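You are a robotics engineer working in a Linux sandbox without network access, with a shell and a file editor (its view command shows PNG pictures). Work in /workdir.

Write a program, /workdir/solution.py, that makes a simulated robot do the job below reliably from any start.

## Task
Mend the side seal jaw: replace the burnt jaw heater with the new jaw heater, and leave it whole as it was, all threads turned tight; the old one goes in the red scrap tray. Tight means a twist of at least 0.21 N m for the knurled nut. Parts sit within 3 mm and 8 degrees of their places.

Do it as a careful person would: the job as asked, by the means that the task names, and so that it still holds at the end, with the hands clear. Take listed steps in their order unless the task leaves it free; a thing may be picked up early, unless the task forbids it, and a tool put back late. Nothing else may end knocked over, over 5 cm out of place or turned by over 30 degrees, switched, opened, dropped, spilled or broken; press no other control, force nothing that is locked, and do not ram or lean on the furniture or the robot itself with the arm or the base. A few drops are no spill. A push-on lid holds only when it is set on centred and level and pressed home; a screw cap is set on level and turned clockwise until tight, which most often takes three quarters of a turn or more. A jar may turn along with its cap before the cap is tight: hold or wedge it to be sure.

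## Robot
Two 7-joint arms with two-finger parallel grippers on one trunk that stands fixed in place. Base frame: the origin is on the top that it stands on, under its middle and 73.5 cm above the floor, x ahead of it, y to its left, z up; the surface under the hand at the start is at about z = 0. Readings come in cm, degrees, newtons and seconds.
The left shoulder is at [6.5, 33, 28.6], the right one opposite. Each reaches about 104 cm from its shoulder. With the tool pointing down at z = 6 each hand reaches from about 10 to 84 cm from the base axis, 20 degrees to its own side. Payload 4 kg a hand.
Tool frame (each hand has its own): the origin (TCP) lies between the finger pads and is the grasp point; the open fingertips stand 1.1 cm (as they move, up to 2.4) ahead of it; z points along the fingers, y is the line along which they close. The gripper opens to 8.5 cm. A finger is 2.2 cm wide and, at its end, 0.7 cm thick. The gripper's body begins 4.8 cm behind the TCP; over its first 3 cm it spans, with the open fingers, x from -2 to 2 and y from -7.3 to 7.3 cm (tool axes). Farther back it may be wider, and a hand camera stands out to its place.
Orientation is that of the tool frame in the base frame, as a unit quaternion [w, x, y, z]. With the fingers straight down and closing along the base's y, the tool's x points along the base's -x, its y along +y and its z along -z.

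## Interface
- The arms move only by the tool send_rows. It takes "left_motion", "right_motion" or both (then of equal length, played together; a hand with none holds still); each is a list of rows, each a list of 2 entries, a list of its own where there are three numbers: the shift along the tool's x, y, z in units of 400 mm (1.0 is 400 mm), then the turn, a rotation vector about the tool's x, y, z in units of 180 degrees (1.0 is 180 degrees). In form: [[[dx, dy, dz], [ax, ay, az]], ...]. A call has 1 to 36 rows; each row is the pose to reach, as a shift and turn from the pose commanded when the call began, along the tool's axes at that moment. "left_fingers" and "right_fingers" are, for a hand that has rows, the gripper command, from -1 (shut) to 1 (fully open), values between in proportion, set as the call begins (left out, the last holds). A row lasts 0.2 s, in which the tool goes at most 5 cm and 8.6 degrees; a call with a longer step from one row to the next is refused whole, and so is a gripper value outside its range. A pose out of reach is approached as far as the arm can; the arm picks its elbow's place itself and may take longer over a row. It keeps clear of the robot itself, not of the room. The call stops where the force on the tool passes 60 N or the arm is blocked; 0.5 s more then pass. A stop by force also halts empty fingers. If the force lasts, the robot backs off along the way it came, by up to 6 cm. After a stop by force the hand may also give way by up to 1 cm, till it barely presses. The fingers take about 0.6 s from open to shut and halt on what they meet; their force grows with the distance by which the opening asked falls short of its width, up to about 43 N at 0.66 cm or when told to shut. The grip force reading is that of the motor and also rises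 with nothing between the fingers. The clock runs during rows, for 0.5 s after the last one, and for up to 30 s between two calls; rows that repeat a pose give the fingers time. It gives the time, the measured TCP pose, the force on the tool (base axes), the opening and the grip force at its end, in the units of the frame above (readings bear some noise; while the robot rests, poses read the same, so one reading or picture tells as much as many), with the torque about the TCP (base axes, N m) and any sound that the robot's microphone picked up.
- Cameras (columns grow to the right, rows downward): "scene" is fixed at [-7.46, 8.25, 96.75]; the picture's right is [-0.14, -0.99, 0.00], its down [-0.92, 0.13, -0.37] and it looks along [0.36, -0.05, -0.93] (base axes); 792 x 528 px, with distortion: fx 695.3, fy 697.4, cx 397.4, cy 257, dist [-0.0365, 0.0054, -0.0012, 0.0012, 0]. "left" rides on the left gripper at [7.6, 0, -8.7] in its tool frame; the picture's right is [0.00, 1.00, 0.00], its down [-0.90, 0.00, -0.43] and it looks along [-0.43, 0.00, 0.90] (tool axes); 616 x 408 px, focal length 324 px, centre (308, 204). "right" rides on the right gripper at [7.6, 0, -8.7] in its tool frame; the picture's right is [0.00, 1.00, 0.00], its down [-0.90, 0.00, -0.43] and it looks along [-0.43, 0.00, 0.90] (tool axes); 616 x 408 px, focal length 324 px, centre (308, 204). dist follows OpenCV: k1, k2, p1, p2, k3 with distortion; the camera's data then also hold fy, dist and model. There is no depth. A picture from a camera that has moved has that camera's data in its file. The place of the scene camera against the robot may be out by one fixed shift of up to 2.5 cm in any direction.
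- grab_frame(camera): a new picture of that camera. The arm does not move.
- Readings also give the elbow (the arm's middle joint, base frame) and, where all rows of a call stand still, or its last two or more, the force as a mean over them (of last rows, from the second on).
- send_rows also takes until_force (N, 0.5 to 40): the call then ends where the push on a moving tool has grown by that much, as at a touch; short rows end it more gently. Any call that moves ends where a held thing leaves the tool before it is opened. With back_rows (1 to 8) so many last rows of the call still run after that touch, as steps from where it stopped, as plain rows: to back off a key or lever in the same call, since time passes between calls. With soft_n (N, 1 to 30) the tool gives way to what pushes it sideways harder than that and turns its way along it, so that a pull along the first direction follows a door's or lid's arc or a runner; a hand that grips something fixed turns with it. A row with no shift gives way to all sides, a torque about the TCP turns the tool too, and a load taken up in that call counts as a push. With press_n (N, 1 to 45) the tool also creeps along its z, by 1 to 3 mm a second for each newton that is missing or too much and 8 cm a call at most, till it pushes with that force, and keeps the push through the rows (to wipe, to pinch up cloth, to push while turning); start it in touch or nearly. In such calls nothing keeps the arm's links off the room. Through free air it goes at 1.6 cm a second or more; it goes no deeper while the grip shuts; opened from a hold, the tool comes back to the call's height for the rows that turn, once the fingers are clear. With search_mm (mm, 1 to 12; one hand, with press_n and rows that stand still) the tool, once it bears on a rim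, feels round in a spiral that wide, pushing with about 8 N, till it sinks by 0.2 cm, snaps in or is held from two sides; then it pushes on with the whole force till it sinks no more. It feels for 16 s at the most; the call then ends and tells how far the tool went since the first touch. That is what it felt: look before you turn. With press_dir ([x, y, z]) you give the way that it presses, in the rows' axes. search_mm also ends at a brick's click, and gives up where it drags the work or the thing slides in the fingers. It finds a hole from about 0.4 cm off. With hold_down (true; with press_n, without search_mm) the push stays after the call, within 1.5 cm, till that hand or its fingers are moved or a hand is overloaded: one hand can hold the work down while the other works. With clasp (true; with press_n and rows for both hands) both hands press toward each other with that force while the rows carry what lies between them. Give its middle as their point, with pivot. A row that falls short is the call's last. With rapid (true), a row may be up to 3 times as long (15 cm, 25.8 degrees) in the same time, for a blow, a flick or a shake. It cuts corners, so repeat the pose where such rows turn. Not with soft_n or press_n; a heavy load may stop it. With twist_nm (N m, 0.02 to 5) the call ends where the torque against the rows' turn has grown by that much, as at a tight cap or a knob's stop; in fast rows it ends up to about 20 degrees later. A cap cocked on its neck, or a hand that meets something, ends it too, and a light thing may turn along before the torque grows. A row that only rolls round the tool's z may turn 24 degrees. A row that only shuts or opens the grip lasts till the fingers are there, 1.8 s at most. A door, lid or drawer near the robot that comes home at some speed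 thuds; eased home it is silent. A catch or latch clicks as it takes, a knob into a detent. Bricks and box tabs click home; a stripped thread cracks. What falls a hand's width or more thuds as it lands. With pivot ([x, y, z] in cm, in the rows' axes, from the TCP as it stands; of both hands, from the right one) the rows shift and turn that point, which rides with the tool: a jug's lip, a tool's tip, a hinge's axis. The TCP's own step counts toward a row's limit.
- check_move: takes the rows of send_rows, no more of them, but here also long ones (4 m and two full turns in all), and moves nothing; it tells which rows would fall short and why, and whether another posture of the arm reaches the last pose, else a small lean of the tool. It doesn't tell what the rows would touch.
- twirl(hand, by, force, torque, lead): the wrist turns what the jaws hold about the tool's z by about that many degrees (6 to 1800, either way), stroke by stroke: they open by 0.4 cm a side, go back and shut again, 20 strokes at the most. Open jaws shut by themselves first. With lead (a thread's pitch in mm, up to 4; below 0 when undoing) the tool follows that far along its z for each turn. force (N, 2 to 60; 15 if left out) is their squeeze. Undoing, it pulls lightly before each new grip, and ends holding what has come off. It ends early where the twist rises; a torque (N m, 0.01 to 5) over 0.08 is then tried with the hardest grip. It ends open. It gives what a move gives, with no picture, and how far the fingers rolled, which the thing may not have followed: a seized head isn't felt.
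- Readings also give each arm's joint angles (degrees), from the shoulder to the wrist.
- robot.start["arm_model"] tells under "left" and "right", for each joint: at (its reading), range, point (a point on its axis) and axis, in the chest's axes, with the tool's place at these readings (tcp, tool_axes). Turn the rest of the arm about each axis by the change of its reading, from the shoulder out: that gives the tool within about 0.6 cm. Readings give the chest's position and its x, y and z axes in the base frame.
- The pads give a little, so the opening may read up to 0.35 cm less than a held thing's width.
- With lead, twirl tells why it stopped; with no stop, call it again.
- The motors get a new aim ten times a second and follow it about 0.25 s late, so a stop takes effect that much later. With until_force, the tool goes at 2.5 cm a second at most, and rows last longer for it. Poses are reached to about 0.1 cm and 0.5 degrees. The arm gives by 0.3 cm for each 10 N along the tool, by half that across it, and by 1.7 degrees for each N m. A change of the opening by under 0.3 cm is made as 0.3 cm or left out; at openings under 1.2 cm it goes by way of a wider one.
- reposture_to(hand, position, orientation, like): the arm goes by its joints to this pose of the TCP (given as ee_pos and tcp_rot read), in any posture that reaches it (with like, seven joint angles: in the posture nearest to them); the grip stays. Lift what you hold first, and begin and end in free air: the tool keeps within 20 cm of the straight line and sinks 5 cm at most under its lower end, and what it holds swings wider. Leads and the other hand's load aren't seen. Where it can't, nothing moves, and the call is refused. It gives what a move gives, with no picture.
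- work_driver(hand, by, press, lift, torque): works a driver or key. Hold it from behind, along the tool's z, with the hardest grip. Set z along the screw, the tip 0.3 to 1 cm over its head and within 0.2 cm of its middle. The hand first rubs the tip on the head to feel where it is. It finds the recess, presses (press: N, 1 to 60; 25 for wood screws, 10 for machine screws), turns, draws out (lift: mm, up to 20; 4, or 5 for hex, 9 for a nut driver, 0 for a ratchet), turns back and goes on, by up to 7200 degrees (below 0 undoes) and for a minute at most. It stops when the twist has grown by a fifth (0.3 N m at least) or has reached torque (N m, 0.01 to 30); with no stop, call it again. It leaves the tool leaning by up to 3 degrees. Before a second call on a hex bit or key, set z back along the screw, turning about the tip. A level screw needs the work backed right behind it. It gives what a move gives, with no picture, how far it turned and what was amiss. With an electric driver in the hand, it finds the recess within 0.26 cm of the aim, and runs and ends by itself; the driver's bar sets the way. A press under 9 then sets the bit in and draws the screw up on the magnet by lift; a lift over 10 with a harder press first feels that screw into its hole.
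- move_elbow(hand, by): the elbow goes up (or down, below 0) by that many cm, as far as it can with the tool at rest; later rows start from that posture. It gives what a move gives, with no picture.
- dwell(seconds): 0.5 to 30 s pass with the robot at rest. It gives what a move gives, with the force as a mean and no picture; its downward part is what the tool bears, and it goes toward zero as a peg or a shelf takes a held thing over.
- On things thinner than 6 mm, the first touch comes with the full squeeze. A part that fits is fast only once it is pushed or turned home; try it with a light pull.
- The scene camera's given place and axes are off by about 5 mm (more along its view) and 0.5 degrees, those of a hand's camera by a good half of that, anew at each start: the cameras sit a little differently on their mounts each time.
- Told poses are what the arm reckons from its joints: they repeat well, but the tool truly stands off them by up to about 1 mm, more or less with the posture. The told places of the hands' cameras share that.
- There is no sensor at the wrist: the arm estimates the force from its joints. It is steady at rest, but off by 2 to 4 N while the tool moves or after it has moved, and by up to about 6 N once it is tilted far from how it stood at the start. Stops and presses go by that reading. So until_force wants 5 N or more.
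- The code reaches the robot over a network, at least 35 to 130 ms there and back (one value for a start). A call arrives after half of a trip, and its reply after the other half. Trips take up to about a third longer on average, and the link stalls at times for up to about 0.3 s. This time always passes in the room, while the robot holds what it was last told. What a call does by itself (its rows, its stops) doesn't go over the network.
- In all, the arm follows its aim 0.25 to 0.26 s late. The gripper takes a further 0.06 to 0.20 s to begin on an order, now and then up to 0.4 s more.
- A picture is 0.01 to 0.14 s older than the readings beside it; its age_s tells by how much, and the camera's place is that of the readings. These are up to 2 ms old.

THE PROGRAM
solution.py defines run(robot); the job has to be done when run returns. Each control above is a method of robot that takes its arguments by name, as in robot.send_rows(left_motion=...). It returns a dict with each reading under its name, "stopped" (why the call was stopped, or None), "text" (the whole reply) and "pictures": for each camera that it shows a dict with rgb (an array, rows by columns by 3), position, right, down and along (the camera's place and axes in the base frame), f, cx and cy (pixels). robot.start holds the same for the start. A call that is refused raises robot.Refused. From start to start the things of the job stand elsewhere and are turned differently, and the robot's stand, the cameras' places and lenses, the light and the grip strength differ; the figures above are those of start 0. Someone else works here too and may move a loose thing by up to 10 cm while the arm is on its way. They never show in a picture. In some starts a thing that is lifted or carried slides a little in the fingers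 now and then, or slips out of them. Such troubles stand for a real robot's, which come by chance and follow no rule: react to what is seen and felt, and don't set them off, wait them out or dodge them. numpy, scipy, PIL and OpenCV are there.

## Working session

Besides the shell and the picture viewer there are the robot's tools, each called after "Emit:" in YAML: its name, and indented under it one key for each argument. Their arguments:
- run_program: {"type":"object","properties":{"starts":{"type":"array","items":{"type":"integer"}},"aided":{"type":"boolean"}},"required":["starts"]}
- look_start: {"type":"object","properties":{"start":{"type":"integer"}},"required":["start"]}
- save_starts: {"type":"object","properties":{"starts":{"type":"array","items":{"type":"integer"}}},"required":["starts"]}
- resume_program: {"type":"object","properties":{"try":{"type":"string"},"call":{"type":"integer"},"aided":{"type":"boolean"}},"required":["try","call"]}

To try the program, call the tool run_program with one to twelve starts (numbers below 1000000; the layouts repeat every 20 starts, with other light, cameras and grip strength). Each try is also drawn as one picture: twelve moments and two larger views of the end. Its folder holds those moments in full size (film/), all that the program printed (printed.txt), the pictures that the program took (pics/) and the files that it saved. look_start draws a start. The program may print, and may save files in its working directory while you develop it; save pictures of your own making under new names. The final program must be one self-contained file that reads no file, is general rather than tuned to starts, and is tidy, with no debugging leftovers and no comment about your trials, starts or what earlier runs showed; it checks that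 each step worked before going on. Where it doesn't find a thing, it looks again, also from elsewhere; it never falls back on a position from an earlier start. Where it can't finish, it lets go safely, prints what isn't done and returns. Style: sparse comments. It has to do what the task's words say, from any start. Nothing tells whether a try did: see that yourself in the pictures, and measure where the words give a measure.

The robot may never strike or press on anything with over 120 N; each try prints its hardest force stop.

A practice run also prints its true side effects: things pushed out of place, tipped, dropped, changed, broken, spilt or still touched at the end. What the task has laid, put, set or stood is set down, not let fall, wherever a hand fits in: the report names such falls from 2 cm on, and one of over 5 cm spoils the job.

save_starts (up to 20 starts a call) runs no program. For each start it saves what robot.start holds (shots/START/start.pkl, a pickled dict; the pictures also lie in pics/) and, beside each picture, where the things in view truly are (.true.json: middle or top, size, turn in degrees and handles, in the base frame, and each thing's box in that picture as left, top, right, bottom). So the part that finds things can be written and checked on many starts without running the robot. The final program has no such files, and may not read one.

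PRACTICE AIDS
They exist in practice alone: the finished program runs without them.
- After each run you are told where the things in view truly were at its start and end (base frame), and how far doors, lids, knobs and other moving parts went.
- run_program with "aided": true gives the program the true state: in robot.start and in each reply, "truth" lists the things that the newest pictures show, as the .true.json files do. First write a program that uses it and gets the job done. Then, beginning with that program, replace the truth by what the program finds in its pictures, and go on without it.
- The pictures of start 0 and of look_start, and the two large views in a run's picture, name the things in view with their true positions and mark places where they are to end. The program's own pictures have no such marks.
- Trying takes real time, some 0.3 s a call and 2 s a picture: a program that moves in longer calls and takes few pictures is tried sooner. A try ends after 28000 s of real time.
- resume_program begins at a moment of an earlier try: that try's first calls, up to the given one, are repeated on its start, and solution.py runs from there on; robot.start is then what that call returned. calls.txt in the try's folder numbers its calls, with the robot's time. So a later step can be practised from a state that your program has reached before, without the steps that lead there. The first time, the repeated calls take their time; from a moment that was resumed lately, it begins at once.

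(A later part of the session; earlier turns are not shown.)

```bash
cd /workdir; cat src/e_world.py src/f_job.py
```

```text
# ---------------------------------------------------------------- what is known about the bench

class Thing:
    """Its seat is its pose on its base, which is another thing or an arm; with no base, in the robot's frame."""
    round, rests = False, (np.eye(3),)

    def __init__(self, name, shape, solid=None):
        self.name, self.shape, self.solid = name, shape, solid
        self.base, self.seat, self.level, self.lost = None, None, True, False

    @property
    def pose(self):
        return self.seat if self.base is None else self.base.pose * self.seat

    def resting(self, R):
        """The pose in which it lies on the table at the origin, turned by R."""
        return Pose(-min((corners(prism) @ R[2]).min() for prism in self.shape) * UP, R)


class Part(Thing):
    """A thing to handle. Its axis is the long one, or the one it is round about; holds are places along that."""

    def __init__(self, name, shape, axis, holds, rests, home, entry):
        super().__init__(name, shape)
        self.axis, self.round, self.holds, self.rests = axis, axis == 2, holds, rests
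        self.home, self.entry, self.engaged, self.jammed = home, entry, 0, False

    def turns_needed(self, pose):
        """Quarter turns from this pose to upright."""
        if pose.R[2, 2] > 0.7:
            return 0
        return 1 if (abs(pose.R[2, self.axis]) < 0.7) == self.round else 2


class Bench:
    """A plan of the bench: where bare table has been seen, where something unknown stands, and how high the known things are."""
    CELL, CORNER, SIZE, TALL = 0.5, np.array([-30., -85.]), (280, 360), 27.

    def __init__(self, things):
        self.things, self.models = things, {}
        self.cells = np.concatenate([np.moveaxis(np.indices(self.SIZE), 0, -1) * self.CELL + self.CORNER, np.zeros(self.SIZE + (1,))], -1)
        self.bare, self.covered = np.zeros(self.SIZE, np.uint8), np.zeros(self.SIZE, np.uint8)
        self.robot = (apart(self.cells, 0) < 9) | (apart(np.abs(self.cells), np.array([6, 33, 0])) < 7.5)

    def parts_on(self, base):
        return [thing for thing in self.things if thing.base is base]

    def model(self, thing):
        """The model of a thing with all that sits on it."""
        parts = self.parts_on(thing)
        key = (thing.name, *[(part.name, *np.round(part.seat.p, 2)) for part in parts])
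        if key not in self.models:
            self.models[key] = Model(sum((moved(part.shape, *part.seat.p[::2]) for part in parts), thing.shape))
        return self.models[key]

    def prisms_of(self, part):
        """Which prisms are the part's in the model of its base."""
        if part.base is None:
            return None
        before = itertools.takewhile(lambda other: other is not part, self.parts_on(part.base))
        return len(part.base.shape) + sum(len(other.shape) for other in before) + np.arange(len(part.shape))

    def standing(self, but=None):
        return [thing for thing in self.things if thing is not but and not thing.lost and not isinstance(thing.base, Arm)]

    def absorb(self, view):
        known = np.zeros_like(view.clear)
        for thing in self.standing():
            known |= view.outline(thing.shape, thing.pose)
        uv, usable = view.pixels(self.cells), 1 - grown(known | 1 - view.clear, 8)
        self.bare |= sample(view.clear * (1 - view.thing), uv) > 0.8
        self.covered |= sample(usable * view.thing * (view.tints['green'] < 0.7), uv) > 0.8

    def at(self, plan, points):
        index = np.clip(np.round((points[..., :2] - self.CORNER) / self.CELL).astype(int), 0, np.array(self.SIZE) - 1)
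        return plan[index[..., 0], index[..., 1]]

    def heights(self, slack=0., but=None):
        unknown = cv2.morphologyEx(self.covered & 1 - self.bare, cv2.MORPH_CLOSE, np.ones((5, 5), np.uint8))
        plan = np.maximum(cv2.morphologyEx(unknown, cv2.MORPH_OPEN, np.ones((9, 9), np.uint8)), self.robot).astype(np.float32) * self.TALL
        for thing in self.standing(but):
            for prism in thing.solid or thing.shape:
                points, mask = thing.pose.apply(corners(prism)), np.zeros(self.SIZE, np.uint8)
                hull = cv2.convexHull(np.round((points[:, 1::-1] - self.CORNER[::-1]) / self.CELL * 16).astype(np.int32))
                plan = np.maximum(plan, cv2.fillConvexPoly(mask, hull, 1, shift=4) * np.float32(points[:, 2].max()))
        return grown(plan, int(round(slack / self.CELL)))

    def lowest(self, heights, points, tool):
        """The least height of the TCP at which these points of the tool frame clear the heights."""
        points = tool.apply(points)
        return float((self.at(heights, points) - points[:, 2]).max() + tool.p[2])

    def room(self):
        """How far each cell is from anything but bare table."""
        bare = cv2.morphologyEx(self.bare, cv2.MORPH_CLOSE, np.ones((7, 7), np.uint8)) & (self.heights() == 0) & (self.cells[..., 0] > 6)
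        return cv2.distanceTransform(bare, cv2.DIST_L2, 5) * self.CELL

    def places(self, thing, centre, radius, step):
        """Points on which a thing could lie, leaving out unknown obstacles and its own twins."""
        points = disc(centre, radius, step)
        if isinstance(thing, Part):
            points[:, 2] = self.at(self.heights(but=thing), points)
            for other in self.standing(thing):
                if isinstance(other, Part) and other.shape is thing.shape:
                    points = points[apart(points, other.pose.p) > 2]
        return points[points[:, 2] < 14]


# ---------------------------------------------------------------- moving and looking

class Worker:
    """Moves one arm at a time over the bench and keeps track of the things on it."""

    def __init__(self, robot, things):
        self.link, self.bench = Link(robot), Bench(things)
        self.arms = [Arm(self.link, 'left'), Arm(self.link, 'right')]

    @property
    def held(self):
        return next(iter(self.bench.parts_on(self.arm)), None)

    def lose(self, part):
        part.seat, part.base, part.level, part.lost = part.pose, None, False, True

    def check(self, stop, expected=False):
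        """Raises if what was held has gone, or if the move was stopped when it should not have been."""
        part = self.held
        if part and ('left the tool' in (stop or '') or self.arm.gap < 0.8):
            self.lose(part)
            raise Failed(f'the {part.name} slipped out of the fingers')
        if stop and not expected:
            raise Failed(stop)
        return stop

    def moving_points(self, gap=None):
        points = hand_points(max(self.arm.gap, gap or 0))
        return np.vstack([points, self.held.seat.apply(self.bench.model(self.held).points[::3])]) if self.held else points

    def travel(self, goal, gap=None):
        """Goes to a pose in free air, no higher than the things on the way require."""
        arm, start = self.arm, self.arm.pose
        if apart(goal.p, start.p) > 0.8 or start.angle_to(goal) > 5:
            route, points, heights = arm.route(goal), self.moving_points(gap), np.maximum(self.bench.heights(2.5), 1.5)
            z = maximum_filter1d([self.bench.lowest(heights, points, pose) + 2 for pose in route], 3)
            z = np.maximum(z, min(start.p[2], goal.p[2]) if self.held else [pose.p[2] for pose in route])
            z = np.minimum(np.maximum.accumulate(z), np.maximum.accumulate(z[::-1])[::-1])
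            route = [Pose(at_height(pose.p, height), pose.R) for pose, height in zip(route, z)]
            if z[0] > start.p[2] + 0.3:
                self.check(arm.follow([start.raised(z[0] - start.p[2])], 1.2 if self.held else 2.5))
            self.check(arm.follow(route[1:] + [goal] * (z[-1] <= goal.p[2]), gap=gap))
        for _ in range(3):
            opened = gap is None or abs(arm.gap - gap) < 0.35
            if np.linalg.norm(arm.pose.p - goal.p) < 0.07 and arm.pose.angle_to(goal) < 0.35 and opened:
                break
            self.check(arm.follow([arm.pose] * (not opened) + [goal], 2, gap))
        if np.linalg.norm(arm.pose.p - goal.p) > 0.6:
            raise Failed('the arm fell short')

    def touch(self, goal, step=0.2, force=6):
        """Goes on slowly; tells whether something was met on the way."""
        return bool(self.check(self.arm.follow([goal], step, until_force=force), expected=True))

    def use(self, arm):
        if arm is not self.arm:
            self.stand_by()
            self.arm = arm

    def stand_by(self):
        p = at_height(self.arm.shoulder + 34 * heading(self.arm.sign * 40), 36)
        self.travel(down(p, self.arm.easy_yaw(p)))

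    def look(self):
        """Takes a picture, and notes where a held part now sits in the fingers."""
        view, part = self.arm.view(), self.held
        if part:
            self.measure_hold(part, view)
            view.hide(part.shape, part.pose)
        self.bench.absorb(view)
        return view

    def measure_hold(self, part, view):
        tool, model = self.arm.pose, self.bench.model(part)
        slid = [Pose(part.seat.p + z * UP, part.seat.R) for z in (0, -0.4, 0.4, 0.8, 1.2)]
        pose, score = best_fit(model, [tool * grip for grip in slid], [view], (0.1, 0.05, 0.5, 0.01, 0.01, 0.01), axes=tool.R)
        if view.support(model, pose) < 0.7:
            swung = [tool * Pose(R=turn('y', a)) * grip for a in (0, 7, -7, 15, -15) for grip in slid[::2]]
            other, better = best_fit(model, swung, [view], (0.4, 0.05, 0.5, 0.01, 5, 0.01), axes=tool.R)
            if better > score + 0.08:
                pose, score = other, better
        note('hold', part, pose, score, view, model)  #dbg
        if view.support(model, pose) > 0.3:
            grip = tool.inverse() * pose
            part.seat = Pose(grip.p * [1, 0, 1], grip.R)

    def viewpoint(self, p, yaws):
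        """A pose within reach at or near p, clear of everything below."""
        heights, points, inward = self.bench.heights(1.5), self.moving_points(), heading(bearing(self.arm.shoulder - p))
        inward *= np.sign(apart(p, self.arm.shoulder) - 42)
        options = []
        for back, (rank, yaw) in itertools.product((0, 3, 6, 10, 15, 22, 30, 40), enumerate(yaws)):
            tool = down(p + back * inward, yaw)
            rise = max(0, self.bench.lowest(heights, points, tool) + 1.5 - p[2])
            tool = tool.raised(rise)
            options.append((back + rise + 2 * rank + 20 * max(0, 1.5 - self.arm.margin(tool)), tool))
        return min(options, key=lambda option: option[0])[1]

    def look_at(self, thing, swing=0.):
        pose, easy = thing.pose, self.arm.easy_yaw(thing.pose.p)
        axis = pose.R[:, 2 if thing.round else 0]
        if abs(axis[2]) > 0.7:
            yaws = [easy + swing + d for d in (0, 45, -45, 90, -90, 135, -135)]
        else:
            yaw = easy + wrap(bearing(axis) - easy, 180)
            yaws = [yaw + swing, yaw - swing, yaw + swing + 180]
        p = at_height(pose.p, 2 * pose.p[2] + 8 + 4 * (not thing.level) if isinstance(thing, Part) else 20)
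        if self.held:
            p += 5 * heading(yaws[0] + 90) + 3 * UP
        self.travel(self.viewpoint(p, yaws), None if self.held else 5.5)
        return self.look()

    def candidates(self, thing, view, rests, centre, radius, step):
        """Rough poses for a thing around a centre, turned by up to a quarter turn from how it last lay."""
        places, found = self.bench.places(thing, centre, radius, step), []
        for R in rests:
            yaws = np.zeros(1) if thing.round and abs(R[2, 2]) > 0.9 else np.arange(-90, 90, 7.5)
            found += view.sweep(self.bench.model(thing), thing.resting(R), places, yaws, step)
        return found

    def rests(self, thing):
        return [turn('z', bearing(thing.seat.R[:, 0])) @ R for R in thing.rests]

    def sight(self, thing, view):
        """Finds a thing that lies level near where it was; tells whether it did."""
        model = self.bench.model(thing)
        pose, score = best_fit(model, [thing.seat], [view], ON_TABLE, axes=np.eye(3))
        if score < 0.68 or apart(pose.p, thing.seat.p) > 0.6:
            guesses = [pose] + self.candidates(thing, view, [thing.seat.R], thing.seat.p, 13, 0.5)
            pose, score = best_fit(model, guesses, [view], ON_TABLE, 1.2)
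        note('sight', thing, pose, score, view, model)  #dbg
        if score > 0.48:
            thing.seat = pose
        return score > 0.48

    def examine(self, part):
        """Finds from two sides how a part lies after a fall; tells whether it did."""
        model, views = self.bench.model(part), [self.look_at(part, swing) for swing in (50, 0)]
        guesses = [part.seat] + [pose for view in views for pose in self.candidates(part, view, self.rests(part), part.seat.p, 4, 0.3)]
        pose, score = best_fit(model, guesses, views, ANYHOW, 0.6)
        lean = Rot.align_vectors([UP], [max(np.vstack([pose.R.T, -pose.R.T]), key=lambda v: v[2])])[0]
        if part.round and abs(pose.R[2, 2]) < 0.7:
            lean = Rot.align_vectors([pose.R[:, 2] * [1, 1, 0]], [pose.R[:, 2]])[0]
        lying = part.resting(lean.as_matrix() @ pose.R)
        floors = np.unique(self.bench.at(self.bench.heights(but=part), disc(pose.p, 1.5, 0.5)))
        level, same = best_fit(model, [Pose(at_height(pose.p, z) + lying.p, lying.R) for z in floors], views, ON_TABLE)
        note('examine', part, pose, score, views[-1], model)  #dbg
        note('levelled', part, level, same, views[-1], model)  #dbg
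        if score > 0.42:
            part.seat, part.level = (level, True) if same > score - 0.06 else (pose, False)
        return score > 0.42

    def shows(self, part, view, least=0.35):
        """Whether a picture from close by shows the part where it should be; corrects the place a little."""
        whole = part.base or part
        model = self.bench.model(whole)
        pose, score = best_fit(model, [whole.seat], [view], (0.3, 0.3, 0.001, 0.01, 0.01, 1.5), 0.5 * (whole is part))
        support = view.support(model, pose, self.bench.prisms_of(part))
        note(f'shows {part.name} {support:.2f}', whole, pose, score, view, model)  #dbg
        if support < least or apart(pose.p, whole.seat.p) > 0.9:
            return False
        whole.seat = pose
        return True

    def locate(self, thing):
        """Looks at a thing, or at its base, till it lies where it was expected; returns the last picture."""
        for _ in range(5):
            if thing.lost:
                self.search(thing)
            whole = thing.base or thing
            before = whole.seat
            if not whole.level and not self.examine(whole):
                whole.lost = True
                continue
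            view = self.look_at(whole)
            if whole.level and not self.sight(whole, view):
                whole.lost = True
            elif apart(whole.seat.p, before.p) < 1.5 and whole.seat.angle_to(before) < (360 if whole.round else 15):
                return view
        raise Failed(f'the {thing.name} does not stay put')

    def tour(self):
        """High poses from which the arm sees its side of the bench."""
        for radius, angle in ((42, -25), (42, 25), (56, 10), (56, -25)):
            p = at_height(self.arm.shoulder + radius * heading(self.arm.sign * angle), 36)
            yield from (down(p, self.arm.easy_yaw(p) + d) for d in (0, 110, -110))

    def search(self, thing):
        """Looks for a lost thing around its last place, then all over the bench with both arms."""
        last, model, tried = thing.seat, self.bench.model(thing), []
        if isinstance(thing, Part):
            thing.seat = Pose(at_height(last.p, self.bench.lowest(self.bench.heights(), model.points, last)), last.R)
            if self.examine(thing):
                thing.lost = False
                return
        for arm in [self.arm] if self.held else sorted(self.arms, key=lambda arm: arm is not self.arm):
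            self.use(arm)
            near = [self.viewpoint(at_height(last.p, 27), [arm.easy_yaw(last.p) + d]) for d in (-60, 90)]
            for tool in near * bool(arm.margin(near[0]) > 0 and apart(near[0].p, last.p) < 15) + list(self.tour()):
                self.use(arm)
                self.travel(tool, None if self.held else 8.5)
                view, thing.seat = self.look(), last
                guesses = self.candidates(thing, view, self.rests(thing), tool.p, 36, 0.6)
                found = sorted((best_fit(model, [guess], [view], ON_TABLE) for guess in guesses), key=lambda f: -f[1])
                for pose, score in found[:3]:
                    note('candidate', thing, pose, score, view, model)  #dbg
                    if score < 0.36 or any(apart(pose.p, p) < 2.5 for p in tried):
                        continue
                    thing.seat = pose
                    if not self.held:
                        self.use(max(self.arms, key=lambda a: min(a.margin(down(pose.p + 8 * UP, a.easy_yaw(pose.p))), 1 + (a is arm))))
                    if self.examine(thing) if isinstance(thing, Part) else self.sight(thing, self.look_at(thing)):
                        thing.lost = False
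                        return
                    tried.append(pose.p)
        raise GiveUp(f'the {thing.name} is nowhere to be seen')


# ---------------------------------------------------------------- handling

class Handler(Worker):
    """Takes parts, turns them over and puts them down."""

    def width(self, part, pose, tool):
        q = (tool.inverse() * pose).apply(self.bench.model(part).points)
        q = q[(np.abs(q[:, 0]) < 1.1) & (np.abs(q[:, 2] - 0.5) < 1.85)]
        return float(np.ptp(q[:, 1])) if len(q) else 0.

    def grasps(self, arm, part, pose, pitch, holds):
        """Tool poses that close across the part's axis, the easiest first."""
        axis, easy = pose.R[:, part.axis], arm.easy_yaw(pose.p)
        if part.round and abs(axis[2]) > 0.7:
            yaws = easy + np.array([0, 30, -30, 60, -60, 90, -90, 120, -120, 150, -150])
        else:
            yaw = easy + wrap(bearing(pose.R[:, 2] if abs(axis[2]) > 0.7 else axis) - easy, 180)
            yaws = [yaw, yaw + 180]
        bottom = pose.apply(self.bench.model(part).points)[:, 2].min()
        for hold, yaw in itertools.product(holds, yaws):
            tool = down(pose.p + hold * axis, yaw, pitch).nudged([0, 0, 0.5 * abs(np.sin(np.radians(pitch))) - 1.75, 0, 0, 0])
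            yield tool.raised(max(0, bottom + 0.2 - tool.apply(hand_points(2))[:, 2].min()))

    def workable(self, arm, tool, gap, heights, margin=0.7):
        return (min(arm.margin(tool), arm.margin(tool.raised(8)) + 0.5) > margin
                and self.bench.lowest(heights, hand_points(gap), tool) < tool.p[2] + 0.02)

    def plan(self, arm, part, pose, heights, pitches, holds, margin=0.7):
        """Workable grasps, each with an opening and the pitch to let go with; a change of pitch has to help the part upright."""
        for pitch, release in pitches:
            for tool in self.grasps(arm, part, pose, pitch, holds):
                after = down(tool.p, yaw_pitch(tool)[0], release) * tool.inverse() * pose
                if pitch != release and (part.turns_needed(after) >= part.turns_needed(pose) or after.p[2] > tool.p[2]):
                    continue
                for spare in (2.2, 1.2):
                    gap = self.width(part, pose, tool) + spare
                    if gap < 8.5 and self.workable(arm, tool, gap, heights, margin):
                        yield tool, gap, release
                        break

    def onward(self, arm, part, pose, heights, margin=0.7):
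        """The grasps that come next: the usual ones for an upright part, else those that turn it over."""
        if part.turns_needed(pose) == 0:
            return self.plan(arm, part, pose, heights, [(0, 0)], part.holds[:1], margin)
        holds = part.holds[:1] if part.round else part.holds[1:]
        return self.plan(arm, part, pose, heights, [(-55, 35), (35, -55), (-62, 28), (28, -62)], holds, margin)

    def approach(self, part, tool, gap):
        """Brings the open fingers round a part and makes sure that it is there."""
        self.travel(tool.raised(3.5), gap)
        if self.touch(tool, 0.5, 10):
            raise Failed(f'the fingers met something above the {part.name}')
        before = part.pose.p
        if not self.shows(part, self.look()):
            raise Failed(f'the {part.name} is not between the fingers')
        tool = Pose(tool.p + part.pose.p - before, tool.R)
        if np.linalg.norm(tool.p - self.arm.pose.p) > 0.15:
            self.check(self.arm.follow([tool]))

    def close_on(self, part):
        width = self.width(part, part.pose, self.arm.pose)
        self.arm.fingers(0)
        if abs(self.arm.gap - width + 0.05) > 0.45:
            self.arm.fingers(width + 2)
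            part.level = part.base is not None
            raise Failed(f'the fingers did not close on the {part.name}')
        grip = self.arm.pose.inverse() * part.pose
        across = max((grip.R[:, k] for k in range(3) if k != part.axis), key=lambda v: abs(v[1]))
        square = Rot.align_vectors([[0, np.sign(across[1]), 0]], [across])[0].as_matrix()
        part.base, part.seat = self.arm, Pose(grip.p * [1, 0, 1], square @ grip.R)

    def let_go(self, part, base=None, seat=None):
        self.arm.fingers(self.arm.gap + (1.1 if base and part.round else 1.8))
        part.base, part.seat = base, seat or part.pose

    def free_spot(self, part, pitch):
        """A tool pose nearby that sets the held part on bare table, where the main arm can go on with it."""
        arm, main, start, room = self.arm, self.arms[0], self.arm.pose, self.bench.room()
        heights, points, yaw = self.bench.heights(1.5), self.bench.model(part).points[::4], yaw_pitch(start)[0]
        bottom = (down([0, 0, 0], 0, pitch) * part.seat).apply(points)[:, 2].min()
        spots = disc(start.p, 70, 1.5)
        spots = spots[(self.bench.at(room, spots) > 3) & np.all([np.abs(apart(spots, a.shoulder) - 45) < 20 for a in (arm, main)], 0)]
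        spots = spots[np.argsort(apart(spots, start.p))][:700]
        for clear, margin in ((3, 2.5), (1.5, 1)):
            for spot, swing in itertools.product(spots, (0, 30, -30, 60, -60, 90, -90, 120, -120, 150, -150, 180)):
                tool = down(at_height(spot, -bottom), yaw + swing, pitch)
                tool.p[:2] -= (tool.R @ part.seat.p)[:2]
                pose = tool * part.seat
                if (self.bench.at(room, pose.apply(points)).min() > clear and self.workable(arm, tool.raised(1), arm.gap + 2, heights, margin)
                        and next(self.onward(main, part, pose, heights, margin), None)):
                    return tool
        raise Failed(f'there is no room for the {part.name}')

    def put_down(self, part, pitch=0.):
        axis = part.seat.R[:, part.axis]
        tool = self.free_spot(part, pitch + wrap(bearing(axis[::-2]) - pitch, 90))
        self.travel(tool.raised(3))
        self.look()
        bottom = (tool * part.seat).apply(self.bench.model(part).points)[:, 2].min()
        if not self.touch(tool.raised(-bottom - 0.6)) or part.pose.apply(self.bench.model(part).points)[:, 2].min() > 1.5:
            raise Failed(f'the {part.name} did not meet the table')
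        self.let_go(part)
        part.level = pitch == 0 and part.seat.R[2, 2] > 0.99
        if part.level:
            part.seat = flat(at_height(part.seat.p, part.resting(np.eye(3)).p[2]), bearing(part.seat.R[:, 0]))

    def seating_pose(self, part, base, seat, yaws):
        """The tool pose that has the held part in a seat; a round part takes the first of the yaws that is in easy reach."""
        pose, grip = base.pose * seat, part.seat.inverse()
        tools = [pose * flat([0, 0, 0], yaw - yaw_pitch(pose * grip)[0]) * grip for yaw in yaws] if part.round else [pose * grip]
        return max(tools, key=lambda tool: min(self.arm.margin(tool), 2))

    def hover(self, base, where):
        """Takes the held part to a pose that depends on where a thing stands, and makes sure that it still stands there."""
        for _ in range(3):
            self.travel(where())
            before = base.seat
            if not self.sight(base, self.look()):
                self.locate(base)
            elif apart(base.seat.p, before.p) < 0.6:
                return
        raise Failed(f'the {base.name} does not stay put')

    def insert(self, part, base, seat, entry, yaws):
        """Lowers the held part into a seat that it first meets entry cm higher up, feeling for the way in."""
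        self.hover(base, lambda: self.seating_pose(part, base, seat, yaws()).raised(entry + 2))
        for attempt in range(6):
            if attempt % 2 == 0:
                self.check(self.arm.follow([self.arm.pose.raised(max(0, seat.p[2] + entry + 1 - part.pose.p[2]))], 1))
                self.travel(self.seating_pose(part, base, seat, yaws()).raised(entry + 1))
            else:
                self.check(self.arm.send([STILL] * 5, press_n=8, search_mm=5, press_dir=list(-self.arm.pose.R[2])), expected=True)
            if not self.touch(self.arm.pose.raised(seat.p[2] - 0.7 - part.pose.p[2])):
                raise Failed(f'the {part.name} met nothing')
            self.look()
            note(f'insert {attempt} {part.pose.p[2] - seat.p[2]:.2f}', part, part.pose)  #dbg
            if abs(part.pose.p[2] - seat.p[2]) < 0.35:
                return self.let_go(part, base, seat)
        raise Failed(f'the {part.name} does not go in')
```

```bash
cd /workdir; cat src/g_mend.py src/z_debug.py build.py
```

```text
# ---------------------------------------------------------------- the job

class Mender(Handler):
    STROKES, THREAD = 15, 0.6

    def __init__(self, robot):
        upright, over, sides = np.eye(3), turn('x', 180), (turn('x', 90), turn('x', -90))
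        lying = (turn('y', 90), turn('y', -90))
        self.jaw, self.holder, self.tray = Thing('jaw', JAW), Thing('heater holder', HOLDER), Thing('scrap tray', TRAY, TRAY_WALLS)
        self.nuts = [Part(f'{which} nut', NUT, 2, (0,), (upright, over, *sides), Pose([x, 0, 13.7]), 0.9)
                     for which, x in (('first', STUD), ('second', -STUD))]
        self.guard = Part('heat guard', GUARD, 0, (0, 3.5, -3.5), (upright, over, *sides), Pose([0, 0, 11.5]), 1.8)
        self.bar = Part('terminal bar', BAR, 0, (0, 3.5, -3.5), (upright, *sides), Pose([0, 0, 11.8]), 3.4)
        self.burnt, self.sound, self.new = (Part(name, heater_shape('steel', 'white'), 2, (2.65, 0, -2.5), lying, Pose([x, 0, 7.2]), 6.1)
                                            for name, x in (('burnt heater', BORE), ('sound heater', -BORE), ('new heater', 0)))
        parts = [*self.nuts, self.guard, self.bar, self.burnt, self.sound]
        for part in parts:
            part.base, part.seat = self.jaw, part.home
        for nut in self.nuts:
            nut.engaged = self.STROKES
        self.socket = Pose([SOCKET, 0, 5])
        self.new.base, self.new.seat = self.holder, self.socket
        super().__init__(robot, [self.jaw, self.holder, self.tray, self.new] + parts)

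    def overview(self):
        """Pictures of the bench from high up, by both hands."""
        waiting = [(self.arms[1], (45, -18, 38)), (self.arms[0], (42, 20, 38))] * 2
        while waiting:
            arm, p = waiting.pop(0)
            try:
                arm.follow([arm.pose.raised(max(0, 37 - arm.pose.p[2]))], gap=8.5)
                arm.repose(down(p, 180))
            except Failed:
                continue
            waiting = [entry for entry in waiting if entry[0] is not arm]
            yield arm.view()
        for self.arm in self.arms:
            for tool in self.tour():
                self.arm.follow(self.arm.route(tool)[1:])
                yield self.arm.view()
            self.arm.follow(self.arm.route(next(itertools.islice(self.tour(), 3, None)))[1:])

    def survey(self):
        views, scores = [], {thing: 0. for thing in (self.jaw, self.holder, self.tray)}
        for view in self.overview():
            views.append(view)
            for thing in scores:
                model = self.bench.model(thing)
                guesses = view.sweep(model, Pose(), disc([40, 0], 55, 0.8), np.arange(0, 360 if thing is self.holder else 180, 10.), 0.8)
                pose, score = best_fit(model, guesses, [view], ON_TABLE, 1.2)
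                note('survey', thing, pose, score, view, model)  #dbg
                if score > scores[thing]:
                    thing.seat, scores[thing] = pose, score
            if len(views) > 1 and min(scores.values()) > (0.66 if len(views) < 8 else 0.55):
                break
        if min(scores.values()) < 0.5:
            raise GiveUp(f'the {min(scores, key=scores.get).name} is nowhere to be seen')
        for view in views:
            self.bench.absorb(view)

        def ease(arm):
            spots = [self.jaw.pose.apply(np.array([s * x, 0, z])) for s in (1, -1) for x, z in ((STUD, 15), (STUD, 22), (BORE, 11.6))]
            return min(arm.margin(down(p, arm.easy_yaw(p))) for p in spots)
        if ease(self.arms[0]) < min(ease(self.arms[1]), 3):
            self.arms.reverse()
        self.arm = self.arms[1]
        self.use(self.arms[0])

    def calibrate(self):
        """Finds how the camera sits on the hand from pictures of the jaw taken from several sides."""
        arm, model, views = self.arm, self.bench.model(self.jaw), []
        for swing, z in ((0, 29), (-70, 21), (70, 21), (0, 21)):
            p = at_height(self.jaw.pose.p, z)
            self.travel(self.viewpoint(p, [arm.easy_yaw(p) + swing]), 8.5)
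            views.append(self.look())
            if len(views) == 1 and not self.sight(self.jaw, views[0]):
                self.locate(self.jaw)
        for x, y in itertools.product((0, 0.5, -0.5), repeat=2):
            for view in views:
                view.camera = view.told
            pose = fit(model, self.jaw.seat.nudged([x, y, 0, 0, 0, 0]), views, ON_TABLE, (10, 8, 6, 4, 3, 2, 2), mount_freedom=(0.4,) * 3 + (0.5,) * 3)
            note('calibrate', self.jaw, pose, min(rating(model, pose, [view]) for view in views), views[-1], model)  #dbg
            if min(rating(model, pose, [view]) for view in views) > 0.6:
                self.jaw.seat, arm.mount = pose, views[0].told.inverse() * views[0].camera
                return
        raise Failed('the pictures of the jaw do not agree')

    def fell_into_seat(self, part):
        """Whether a part that slipped over one of its seats went in by itself."""
        last = part.seat
        for base, seat in [(self.jaw, self.loose_seat(part))] + [(self.holder, self.socket)] * (part is self.new):
            if apart((base.pose * seat).p, last.p) < 1.5:
                part.base, part.seat, part.lost = base, seat, False
                if self.shows(part, self.look_at(base), 0.55):
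                    return True
                part.base, part.seat, part.lost = None, last, True
        return False

    def loose_seat(self, part):
        return part.home.raised(self.THREAD * (1 - part.engaged / self.STROKES) * (part in self.nuts))

    def find(self, part):
        if not (part.lost and self.fell_into_seat(part)):
            self.locate(part)

    def improve(self, part, turn_over=True):
        """One move toward upright and within reach for a part that lies awkwardly."""
        heights = self.bench.heights(0.5, part)
        for arm in self.arms:
            moves = self.plan(arm, part, part.pose, heights, [(p, p) for p in (0, -30, 25, -55)], part.holds)
            if turn_over and part.level and part.turns_needed(part.pose):
                moves = itertools.chain(self.onward(arm, part, part.pose, heights), moves)
            for tool, gap, release in moves:
                self.use(arm)
                self.approach(part, tool, gap)
                self.close_on(part)
                return self.set_aside(part, release)
        raise GiveUp(f'the fingers cannot get at the {part.name}')

    def set_aside(self, part, pitch=None):
        pitch = yaw_pitch(self.arm.pose)[1] if pitch is None else pitch
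        hanging = (down([0, 0, 0], 0, pitch) * part.seat).R[2, 2] > 0.8
        if part is self.new and hanging:
            easy = self.arm.easy_yaw(self.holder.pose.p)
            self.insert(part, self.holder, self.socket, 2.6, lambda: easy + np.array([0, 45, -45, 90, -90, 135, -135]))
        else:
            self.put_down(part, pitch)

    def usual_grasp(self, part):
        """The grasp from above by which the main arm takes a part, once the part has been made ready for it."""
        main = self.arms[0]
        for _ in range(8):
            self.find(part)
            if part.base is self.jaw or part is self.burnt and part.base is None:
                break
            if part.turns_needed(part.pose) == 0 and (part.base or part.level):
                heights = self.bench.heights(0.5, part) * (part.base is None)
                options = list(self.onward(main, part, part.pose, heights))
                if options:
                    self.use(main)
                    home = self.jaw.pose * part.home * part.pose.inverse()
                    return max(options, key=lambda o: o[1] > 0 and (part.round or min(main.margin(home * o[0]), 2)))[:2]
            self.improve(part)
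        else:
            raise Failed(f'the {part.name} stays awkward')
        self.use(main)
        if part.base is None:
            for tool, gap, _ in self.plan(main, part, part.pose, self.bench.heights(0.5, part), [(p, p) for p in (0, -30, 25, -55)], part.holds):
                return tool, gap
            self.improve(part, False)
            raise Failed(f'the {part.name} had to be fetched')
        p, easy = part.pose.p + (part.holds[0] + 1.75) * UP, main.easy_yaw(part.pose.p)
        tool = down(p, easy - 75 if part in self.nuts else easy + wrap(bearing(self.jaw.pose.R[:, 0]) - easy, 180))
        return tool, self.width(part, part.pose, tool) + (1.1 if part in self.nuts else 2)

    def take(self, part):
        if self.held:
            axis = self.held.seat.R[:, self.held.axis]
            if self.held is part and (part is self.burnt or part.seat.R[2, 2] < -0.97 and self.arm is self.arms[0]):
                return
            self.set_aside(self.held)
        self.approach(part, *self.usual_grasp(part))
        if part in self.nuts and part.base is self.jaw:
            self.unscrew(part)
        else:
            self.close_on(part)

    def stroke(self, nut, deg, grip):
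        way = int(np.sign(deg))
        self.check(self.arm.roll(deg, way * self.THREAD / self.STROKES, grip))
        nut.engaged += way
        nut.seat = self.loose_seat(nut)
        self.check(self.arm.roll(-deg, gap=3.8))

    def unscrew(self, nut):
        for _ in range(5):
            while nut.engaged > 0:
                self.stroke(nut, -150, 2.1)
            self.check(self.arm.roll(-75, gap=2.1))
            self.close_on(nut)
            gripping = self.arm.pose
            if not self.touch(gripping.raised(1), 0.25, 8):
                nut.jammed = False
                return
            self.arm.follow([gripping])
            self.let_go(nut, self.jaw, self.loose_seat(nut))
            self.check(self.arm.roll(75))
            nut.engaged = 2
        raise Failed(f'the {nut.name} does not come off')

    def take_off(self, part):
        for _ in range(3):
            if part.base is not None:
                self.take(part)
                self.put_down(part)
            self.find(part)
            if part.base is None and not (part.level and part.seat.p[2] < 1.6 and part.turns_needed(part.pose) == 0):
                self.usual_grasp(part)
            if part.base is None and part.seat.p[2] < 3:
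                return self.use(self.arms[0])
            if part.base is None:
                self.improve(part)
        raise Failed(f'the {part.name} is not out of the way')

    def tell_heaters_apart(self):
        view = self.locate(self.jaw)
        ring = corners(rod(1.1, 3.64, 3.64)[0])
        light = [np.median(sample(view.light, view.pixels(part.pose.apply(ring))[None])) for part in (self.burnt, self.sound)]
        note(f'heads {light}', self.jaw, self.jaw.pose)  #dbg
        if min(light) > 0.75 * max(light):
            raise Failed('the heaters look alike')
        if light[0] > light[1]:
            self.burnt.home, self.sound.home = self.sound.home, self.burnt.home
        self.burnt.seat, self.sound.seat, self.new.home = self.burnt.home, self.sound.home, self.burnt.home
        self.burnt.shape = heater_shape('dark', 'dark')
        self.bench.models.clear()

    def in_tray(self, part):
        return not part.lost and part.base is None and (np.abs(self.tray.pose.inverse().apply(part.pose.p)) < [7, 4.6, 3.5]).all()

    def tray_pose(self, part):
        """The tool pose that brings the held heater lowest into the tray, with its tip toward one end."""
        options, heights, points = [], self.bench.heights(0.5), self.moving_points(3.4)
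        for yaw, pitch in itertools.product(bearing(self.tray.pose.R[:, 0]) + np.array([0, 180]), (0, -30, 30, -45)):
            tool = down([0, 0, 0], yaw, pitch)
            tip, axis = (tool * part.seat).apply(-4.3 * UP), (tool * part.seat).R[:, 2]
            tool.p = self.tray.pose.p - tip - 3.8 * heading(bearing(axis))
            tool.p[2] = self.bench.lowest(heights, points, tool)
            if axis[2] < 0.9:
                options.append(((tool * part.seat).p[2] + 10 * max(0, 1.5 - self.arm.margin(tool)), tool))
        return min(options, key=lambda option: option[0])[1]

    def scrap(self, part):
        for _ in range(3):
            if part.base is None:
                self.find(part)
            if self.in_tray(part):
                return self.use(self.arms[0])
            self.take(part)
            self.hover(self.tray, lambda: self.viewpoint(self.tray.pose.p + 18 * UP, [yaw_pitch(self.tray_pose(part))[0]]))
            tool = self.tray_pose(part)
            self.travel(tool.raised(2))
            self.touch(tool.raised(-0.8))
            self.let_go(part)
            rest = part.resting(turn('z', bearing(part.seat.R[:, 2])) @ turn('y', 90))
            part.seat, part.level = Pose(at_height(self.tray.pose.p, 0.4) + rest.p, rest.R), False
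            self.check(self.arm.follow([self.arm.pose.raised(7)], 1.5))
        raise Failed(f'the {part.name} is not in the tray')

    def install(self, part):
        if part.lost:
            self.find(part)
        if part.base is not self.jaw or part.jammed:
            self.take(part)
            if part in self.nuts:
                yaws = lambda: [self.arm.easy_yaw((self.jaw.pose * part.home).p) + 72]
            else:
                yaws = lambda: [self.arm.easy_yaw(self.jaw.pose.p) + wrap(bearing(self.jaw.pose.R[:, 0]) - self.arm.easy_yaw(self.jaw.pose.p), 180)]
            self.insert(part, self.jaw, self.loose_seat(part), part.entry, yaws)
        if part in self.nuts:
            self.tighten(part)
        height = self.height_on_jaw(part)
        note(f'height {height:.2f}', self.jaw, self.jaw.pose)  #dbg
        if not abs(height - part.home.p[2]) < 0.35:
            part.jammed = True
            raise Failed(f'the {part.name} is not down in its place')

    def height_on_jaw(self, part):
        """Measures how high a part sits on the jaw; takes it for lost if it is not there."""
        view, found = self.locate(self.jaw), []
        seat = part.seat
        for z in (0, 0.6, 1.2):
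            pose = fit(self.bench.model(part), part.pose.raised(z), [view], (0.03, 0.03, 0.5, 0.01, 0.01, 0.5), (5, 3, 2))
            found.append((view.support(self.bench.model(part), pose), pose.p[2]))
        note(f'heights {np.round(found, 2).tolist()} {view.support(self.bench.model(self.jaw), self.jaw.pose, self.bench.prisms_of(part)):.2f}', self.jaw, self.jaw.pose)  #dbg
        if max(found)[0] < 0.2:
            self.lose(part)
            raise Failed(f'the {part.name} is not on the jaw')
        return max(found)[1]

    def tighten(self, nut):
        for attempt in range(7):
            tool = down(nut.pose.p + 1.75 * UP, self.arm.easy_yaw(nut.pose.p) + 72)
            if apart(self.arm.pose.p, tool.p) > 0.7 or abs(self.arm.pose.p[2] - tool.p[2]) > 1.6:
                self.locate(self.jaw)
                self.approach(nut, down(nut.pose.p + 1.75 * UP, yaw_pitch(tool)[0]), 3.8)
            else:
                self.check(self.arm.follow([Pose(tool.p, self.arm.pose.R)], gap=3.8))
                self.check(self.arm.roll(wrap(yaw_pitch(self.arm.pose)[0] - yaw_pitch(tool)[0])))
            while nut.engaged < self.STROKES:
                self.stroke(nut, 142, 2.5)
            stop = self.link.call('twirl', hand=self.arm.side, by=140, force=25, torque=0.4, lead=1)['stopped']
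            if stop and ('rose' in stop or 'too hard' in stop):
                return
        nut.jammed = True
        raise Failed(f'the {nut.name} does not get tight')

    def withdraw(self):
        """Puts down what is held, opens and lifts the hand clear."""
        self.link.max_clock, self.link.max_calls = self.link.state['clock'] + 300, self.link.calls + 100
        try:
            if self.held:
                self.set_aside(self.held)
        except (Failed, GiveUp):
            if self.held:
                self.touch(Pose(at_height(self.arm.pose.p, 2), self.arm.pose.R), 0.5)
                self.let_go(self.held)
        self.arm.follow([self.arm.pose.raised(max(0, 33 - self.arm.pose.p[2]))], 2)

    def steps(self):
        steps = [('find the jaw, the heater holder and the tray', self.survey), ('measure the jaw', self.calibrate)]
        steps += [(f'take off the {part.name}', functools.partial(self.take_off, part)) for part in (*self.nuts, self.guard, self.bar)]
        steps += [('pick out the burnt heater', self.tell_heaters_apart), ('scrap the burnt heater', functools.partial(self.scrap, self.burnt))]
        return steps + [(f'fit the {part.name}', functools.partial(self.install, part)) for part in (self.new, self.bar, self.guard, *self.nuts)]

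    def persist(self, step):
        for _ in range(6):
            try:
                return step()
            except Failed as why:
                print(f'{why}; trying again')
                oops(self, why)  #dbg
        raise GiveUp('it fails again and again')


def run(robot):
    mender = Mender(robot)
    todo = mender.steps()
    todo = begin(mender, todo)  #dbg
    try:
        while todo:
            mark(mender, todo)  #dbg
            mender.persist(todo[0][1])
            todo.pop(0)
        print('The heater is replaced and both nuts are tight.')
    except GiveUp as why:
        print(f'Stopped: {why}. Not done: ' + '; '.join(name for name, _ in todo) + '.')
    mender.withdraw()


import base64, pickle, traceback, time, zlib
LOG = None; TRUTH = {}; JOB = []; RESUME = None; INJECT = []; COUNT = {}
NAMES = {'jaw': 'side seal jaw', 'first nut': 'knurled nut', 'second nut': 'knurled nut', 'burnt heater': 'burnt jaw heater', 'new heater': 'jaw heater', 'sound heater': 'jaw heater'}
def log(*a):
    global LOG
    if LOG is None: LOG = open('log.txt', 'w')
    print(*a, file=LOG, flush=True)
def trace(link, name, args, reply):
    if reply.get('truth') is not None and name == 'grab_frame': TRUTH['now'] = reply['truth']
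    if not JOB: return
    arm = JOB[0].arm
    if name == 'grab_frame':
        pic = reply['pictures'][args['camera']]; a = [a for a in JOB[0].arms if a.side == args['camera']][0]
        VIEWS.append(dict(call=link.calls, side=a.side, p=a.pose.p.tolist(), R=a.pose.R.tolist(), gap=a.gap, truth=reply.get('truth'), mount=[a.mount.p.tolist(), a.mount.R.tolist()], step=COUNT.get('step'),
                          **{k: np.array(v).tolist() for k, v in pic.items() if k != 'rgb'}))
        import json; json.dump(VIEWS, open('views.json', 'w'))
    rows = args.get(arm.side + '_motion')
    if rows and len(rows) == 8 and not reply['stopped'] and abs(rows[-1][1][2]) > 0.7: return
    log(f"  {link.calls} t{reply['clock']} {name} {arm.side[0]} n{len(rows) if rows else ''} {arm.pose.p.tolist()} yp{np.round(yaw_pitch(arm.pose)).tolist()} g{arm.gap} F{arm.reading('ft_force')} J{np.round(arm.reading('joint angles')).astype(int).tolist()}",
        *[k for k in ('until_force', 'search_mm') if k in args], (reply['stopped'] or '')[:150], reply.get('heard') or '', f'view {len(VIEWS) - 1}' if name == 'grab_frame' else '')
VIEWS = []
def note(tag, thing, pose, score=0., view=None, model=None):
    if pose is None: return log(tag, thing.name, None)
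    c = [t for t in TRUTH.get('now') or [] if t['name'] == NAMES.get(thing.name, thing.name) and 'centre' in t]; e = ''
    if c:
        t = min(c, key=lambda t: np.linalg.norm(t['centre'] - pose.p)); d = pose.p - t['centre']
        if not isinstance(thing, Part): d[2] = 0
        e = f"err {np.round(d, 2).tolist()} tilt {t['tilt']}" + ('' if thing.round else f" dyaw {wrap(bearing(pose.R[:, 0]) - t['yaw'], 180):.1f}") + (' BIG' if np.linalg.norm(d) > 0.3 else '')
    log(tag, thing.name, np.round(pose.p, 2).tolist(), f'u {np.round(pose.R[:, 2], 2).tolist()} score {score:.2f}', f'sup {view.support(model, pose):.2f}' if view else '', e)
def dump(job, name):
    link = job.link; models = job.bench.models; cells = job.bench.cells; job.link = None; job.bench.models = {}; job.bench.cells = None
    for a in job.arms: a.link = None
    open(name, 'wb').write(zlib.compress(pickle.dumps(freeze(job))))
    job.link, job.bench.models, job.bench.cells = link, models, cells
    for a in job.arms: a.link = link
def pk(p): return None if p is None else (p.p.tolist(), p.R.tolist())
def freeze(job):
    T = {t.name: dict(base=t.base and getattr(t.base, 'name', None) or t.base and t.base.side, seat=pk(t.seat), level=t.level, lost=t.lost, home=pk(getattr(t, 'home', None)), engaged=getattr(t, 'engaged', 0), dark=t.shape[0][3] == 'dark') for t in job.bench.things}
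    return dict(things=T, arms=[(a.side, pk(a.mount)) for a in job.arms], arm=job.arm.side, bare=job.bench.bare.tobytes(), covered=job.bench.covered.tobytes(), step=COUNT.get('step'))
def thaw(job, s):
    by = {a.side: a for a in job.arms}; by.update({t.name: t for t in job.bench.things})
    job.arms = [by[side] for side, _ in s['arms']]; job.arm = by[s['arm']]
    for side, m in s['arms']: by[side].mount = Pose(*m)
    for n, d in s['things'].items():
        t = by[n]; t.base = by.get(d['base']); t.seat = Pose(*d['seat']); t.level, t.lost = d['level'], d['lost']
        if d['home']: t.home, t.engaged = Pose(*d['home']), d['engaged']
        if d['dark']: t.shape = heater_shape('dark', 'dark')
    for k in ('bare', 'covered'): setattr(job.bench, k, np.frombuffer(s[k], np.uint8).reshape(Bench.SIZE).copy())
def oops(job, why):
    log('OOPS', why, 'call', job.link.calls); log(''.join(traceback.format_exc().splitlines(True)[-9:])); dump(job, f'state_{job.link.calls}.pkl')
def mark(job, todo):
    COUNT['step'] = todo[0][0]; log('STEP', todo[0][0], 'call', job.link.calls, 't', job.link.state['clock'])
    if job.jaw.seat: dump(job, f'state_{job.link.calls}.pkl')
def begin(job, todo):
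    JOB.append(job); job.link.max_clock = job.link.state['clock'] + MAX_CLOCK
    if RESUME:
        s = pickle.loads(zlib.decompress(base64.b64decode(RESUME))); thaw(job, s); job.link.calls = RESUME_CALL
        todo = todo[[n for n, _ in todo].index(s['step']):]
    if 'experiment' in globals(): return experiment(job, todo)
    return todo[:STEPS]
MAX_CLOCK, STEPS = 1700, 99
"""build.py final | dev [state.pkl] [extra.py] [NAME=value ...]"""
import sys, glob, base64, re
src = ''.join(open(f).read() for f in sorted(glob.glob('/workdir/src/[a-y]_*.py')))
if sys.argv[1] == 'final':
    src = ''.join(l for l in src.splitlines(True) if not l.rstrip().endswith('#dbg'))
else:
    src += open('/workdir/src/z_debug.py').read()
    for a in sys.argv[2:]:
        if a.endswith('.pkl'): src += f"RESUME = '{base64.b64encode(open(a, 'rb').read()).decode()}'\nRESUME_CALL = {re.findall(r'state_([0-9]+)', a)[0]}\n"
        elif a.endswith('.py'): src += open(a).read()
        else: src += a + '\n'
compile(src, 'solution.py', 'exec'); open('/workdir/solution.py', 'w').write(src); print(len(src.splitlines()), 'lines')
```

```bash
cd /workdir; sed -i 's/press_dir=list(-self.arm.pose.R\[2\])/press_dir=(-self.arm.pose.R[2]).tolist()/' src/f_job.py; python3 build.py dev STEPS=3
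```

```text
1395 lines
```

Emit:
run_program:
  starts: [0,3]
  aided: true

```text
start 0: the program crashed; ended at 10 s after 3 calls; force stops 0; side effects: none; picture: runs/012_start0/film.png
truly, at the start (base frame, cm): side seal jaw middle [28.8, 14.5, 7.2], turned -64.0 degrees; jaw heater middle [43.1, -14.4, 5.0], turned -121.0 degrees; heat guard middle [28.8, 14.5, 11.5], turned -64.0 degrees; knurled nut middle [26.8, 18.6, 13.7], turned -64.0 degrees; knurled nut middle [30.8, 10.4, 13.7], turned -64.0 degrees; red scrap tray top [25.5, -22.0, 0.4], turned -90.0 degrees; leaflet middle [54.7, 15.5, 13.3], turned -89.0 degrees; heater holder middle [39.6, -20.1, 1.7], turned -121.0 degrees
truly, at the end (base frame, cm): side seal jaw middle [28.8, 14.5, 7.2], turned -64.0 degrees; jaw heater middle [43.1, -14.4, 5.0], turned -121.0 degrees; terminal bar middle [28.8, 14.5, 11.8], turned -64.0 degrees; heat guard middle [28.8, 14.5, 11.5], turned -64.0 degrees; knurled nut middle [26.8, 18.6, 13.7], turned -64.0 degrees; knurled nut middle [30.8, 10.4, 13.7], turned -64.0 degrees; red scrap tray top [25.5, -22.0, 0.4], turned -90.0 degrees; heater holder middle [39.6, -20.1, 1.7], turned -121.0 degrees; leaflet middle [54.7, 15.5, 13.3], turned -89.0 degrees; scrap tray middle [25.5, -22.0, 2.5], turned -90.0 degrees
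Traceback (most recent call last):
  File "solution.py", line 1326, in run
    mender.persist(todo[0][1])
    ~~~~~~~~~~~~~~^^^^^^^^^^^^
  File "solution.py", line 1312, in persist
    return step()
  File "solution.py", line 1038, in survey
    for view in self.overview():
                ~~~~~~~~~~~~~^^
  File "solution.py", line 1029, in overview
    yield arm.view()
          ~~~~~~~~^^
  File "solution.py", line 474, in view
    picture = self.link.call('grab_frame', camera=self.side)['pictures'][self.side]
              ~~~~~~~~~~~~~~^^^^^^^^^^^^^^^^^^^^^^^^^^^^^^^^
  File "solution.py", line 430, in call
    trace(self, name, args, reply)  #dbg
    ~~~~~^^^^^^^^^^^^^^^^^^^^^^^^^
  File "solution.py", line 1352, in trace
    log(f"  {link.calls} t{reply['clock']} {name} {arm.side[0]} n{len(rows) if rows else ''} {arm.pose.p.tolist()} yp{np.round(yaw_pitch(arm.pose)).tolist()} g{arm.gap} F{arm.reading('ft_force')} J{np.round(arm.reading('joint angles')).astype(int).tolist()}",
                           ~~~~~^^^^^^^^^
KeyError: 'clock'

start 3: the program crashed; ended at 10 s after 3 calls; force stops 0; side effects: none; picture: runs/012_start3/film.png
truly, at the start (base frame, cm): side seal jaw middle [31.4, 31.5, 7.2], turned -125.0 degrees; jaw heater middle [48.9, -6.4, 5.0], turned -100.0 degrees; jaw heater middle [30.2, 29.7, 7.2], turned -125.0 degrees; heat probe middle [31.4, 31.5, 7.9], turned -125.0 degrees; terminal bar middle [31.4, 31.5, 11.8], turned -125.0 degrees; heat guard middle [31.4, 31.5, 11.5], turned -125.0 degrees; knurled nut middle [34.1, 35.2, 13.7], turned -125.0 degrees; knurled nut middle [28.8, 27.7, 13.7], turned -125.0 degrees; burnt jaw heater middle [32.6, 33.2, 7.2], turned -125.0 degrees; red scrap tray top [30.5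, -12.0, 0.4], turned -90.0 degrees; scrap tray middle [30.5, -12.0, 2.5], turned -90.0 degrees; heater holder middle [47.8, -13.0, 1.7], turned -100.0 degrees; leaflet middle [64.8, 20.2, 13.3], turned -94.0 degrees
truly, at the end (base frame, cm): side seal jaw middle [31.4, 31.5, 7.2], turned -125.0 degrees; jaw heater middle [48.9, -6.4, 5.0], turned -100.0 degrees; jaw heater middle [30.2, 29.7, 7.2], turned -125.0 degrees; heat probe middle [31.4, 31.5, 7.9], turned -125.0 degrees; terminal bar middle [31.4, 31.5, 11.8], turned -125.0 degrees; heat guard middle [31.4, 31.5, 11.5], turned -125.0 degrees; knurled nut middle [34.1, 35.2, 13.7], turned -125.0 degrees; knurled nut middle [28.8, 27.7, 13.7], turned -125.0 degrees; burnt jaw heater middle [32.6, 33.2, 7.2], turned -125.0 degrees; red scrap tray top [30.5, -12.0, 0.4], turned -90.0 degrees; heater holder middle [47.8, -13.0, 1.7], turned -100.0 degrees; leaflet middle [64.8, 20.2, 13.3], turned -94.0 degrees; scrap tray middle [30.5, -12.0, 2.5], turned -90.0 degrees
Traceback (most recent call last):
  File "solution.py", line 1326, in run
    mender.persist(todo[0][1])
    ~~~~~~~~~~~~~~^^^^^^^^^^^^
  File "solution.py", line 1312, in persist
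    return step()
  File "solution.py", line 1038, in survey
    for view in self.overview():
                ~~~~~~~~~~~~~^^
  File "solution.py", line 1029, in overview
    yield arm.view()
          ~~~~~~~~^^
  File "solution.py", line 474, in view
    picture = self.link.call('grab_frame', camera=self.side)['pictures'][self.side]
              ~~~~~~~~~~~~~~^^^^^^^^^^^^^^^^^^^^^^^^^^^^^^^^
  File "solution.py", line 430, in call
    trace(self, name, args, reply)  #dbg
    ~~~~~^^^^^^^^^^^^^^^^^^^^^^^^^
  File "solution.py", line 1352, in trace
    log(f"  {link.calls} t{reply['clock']} {name} {arm.side[0]} n{len(rows) if rows else ''} {arm.pose.p.tolist()} yp{np.round(yaw_pitch(arm.pose)).tolist()} g{arm.gap} F{arm.reading('ft_force')} J{np.round(arm.reading('joint angles')).astype(int).tolist()}",
                           ~~~~~^^^^^^^^^
KeyError: 'clock'
```

```bash
cd /workdir; sed -i "s/t{reply\['clock'\]}/t{link.state['clock']}/; s/(reply\['stopped'\] or '')\[:150\]/(reply.get('stopped') or '')[:150]/" src/z_debug.py; python3 build.py dev STEPS=3
```

```text
1395 lines
```

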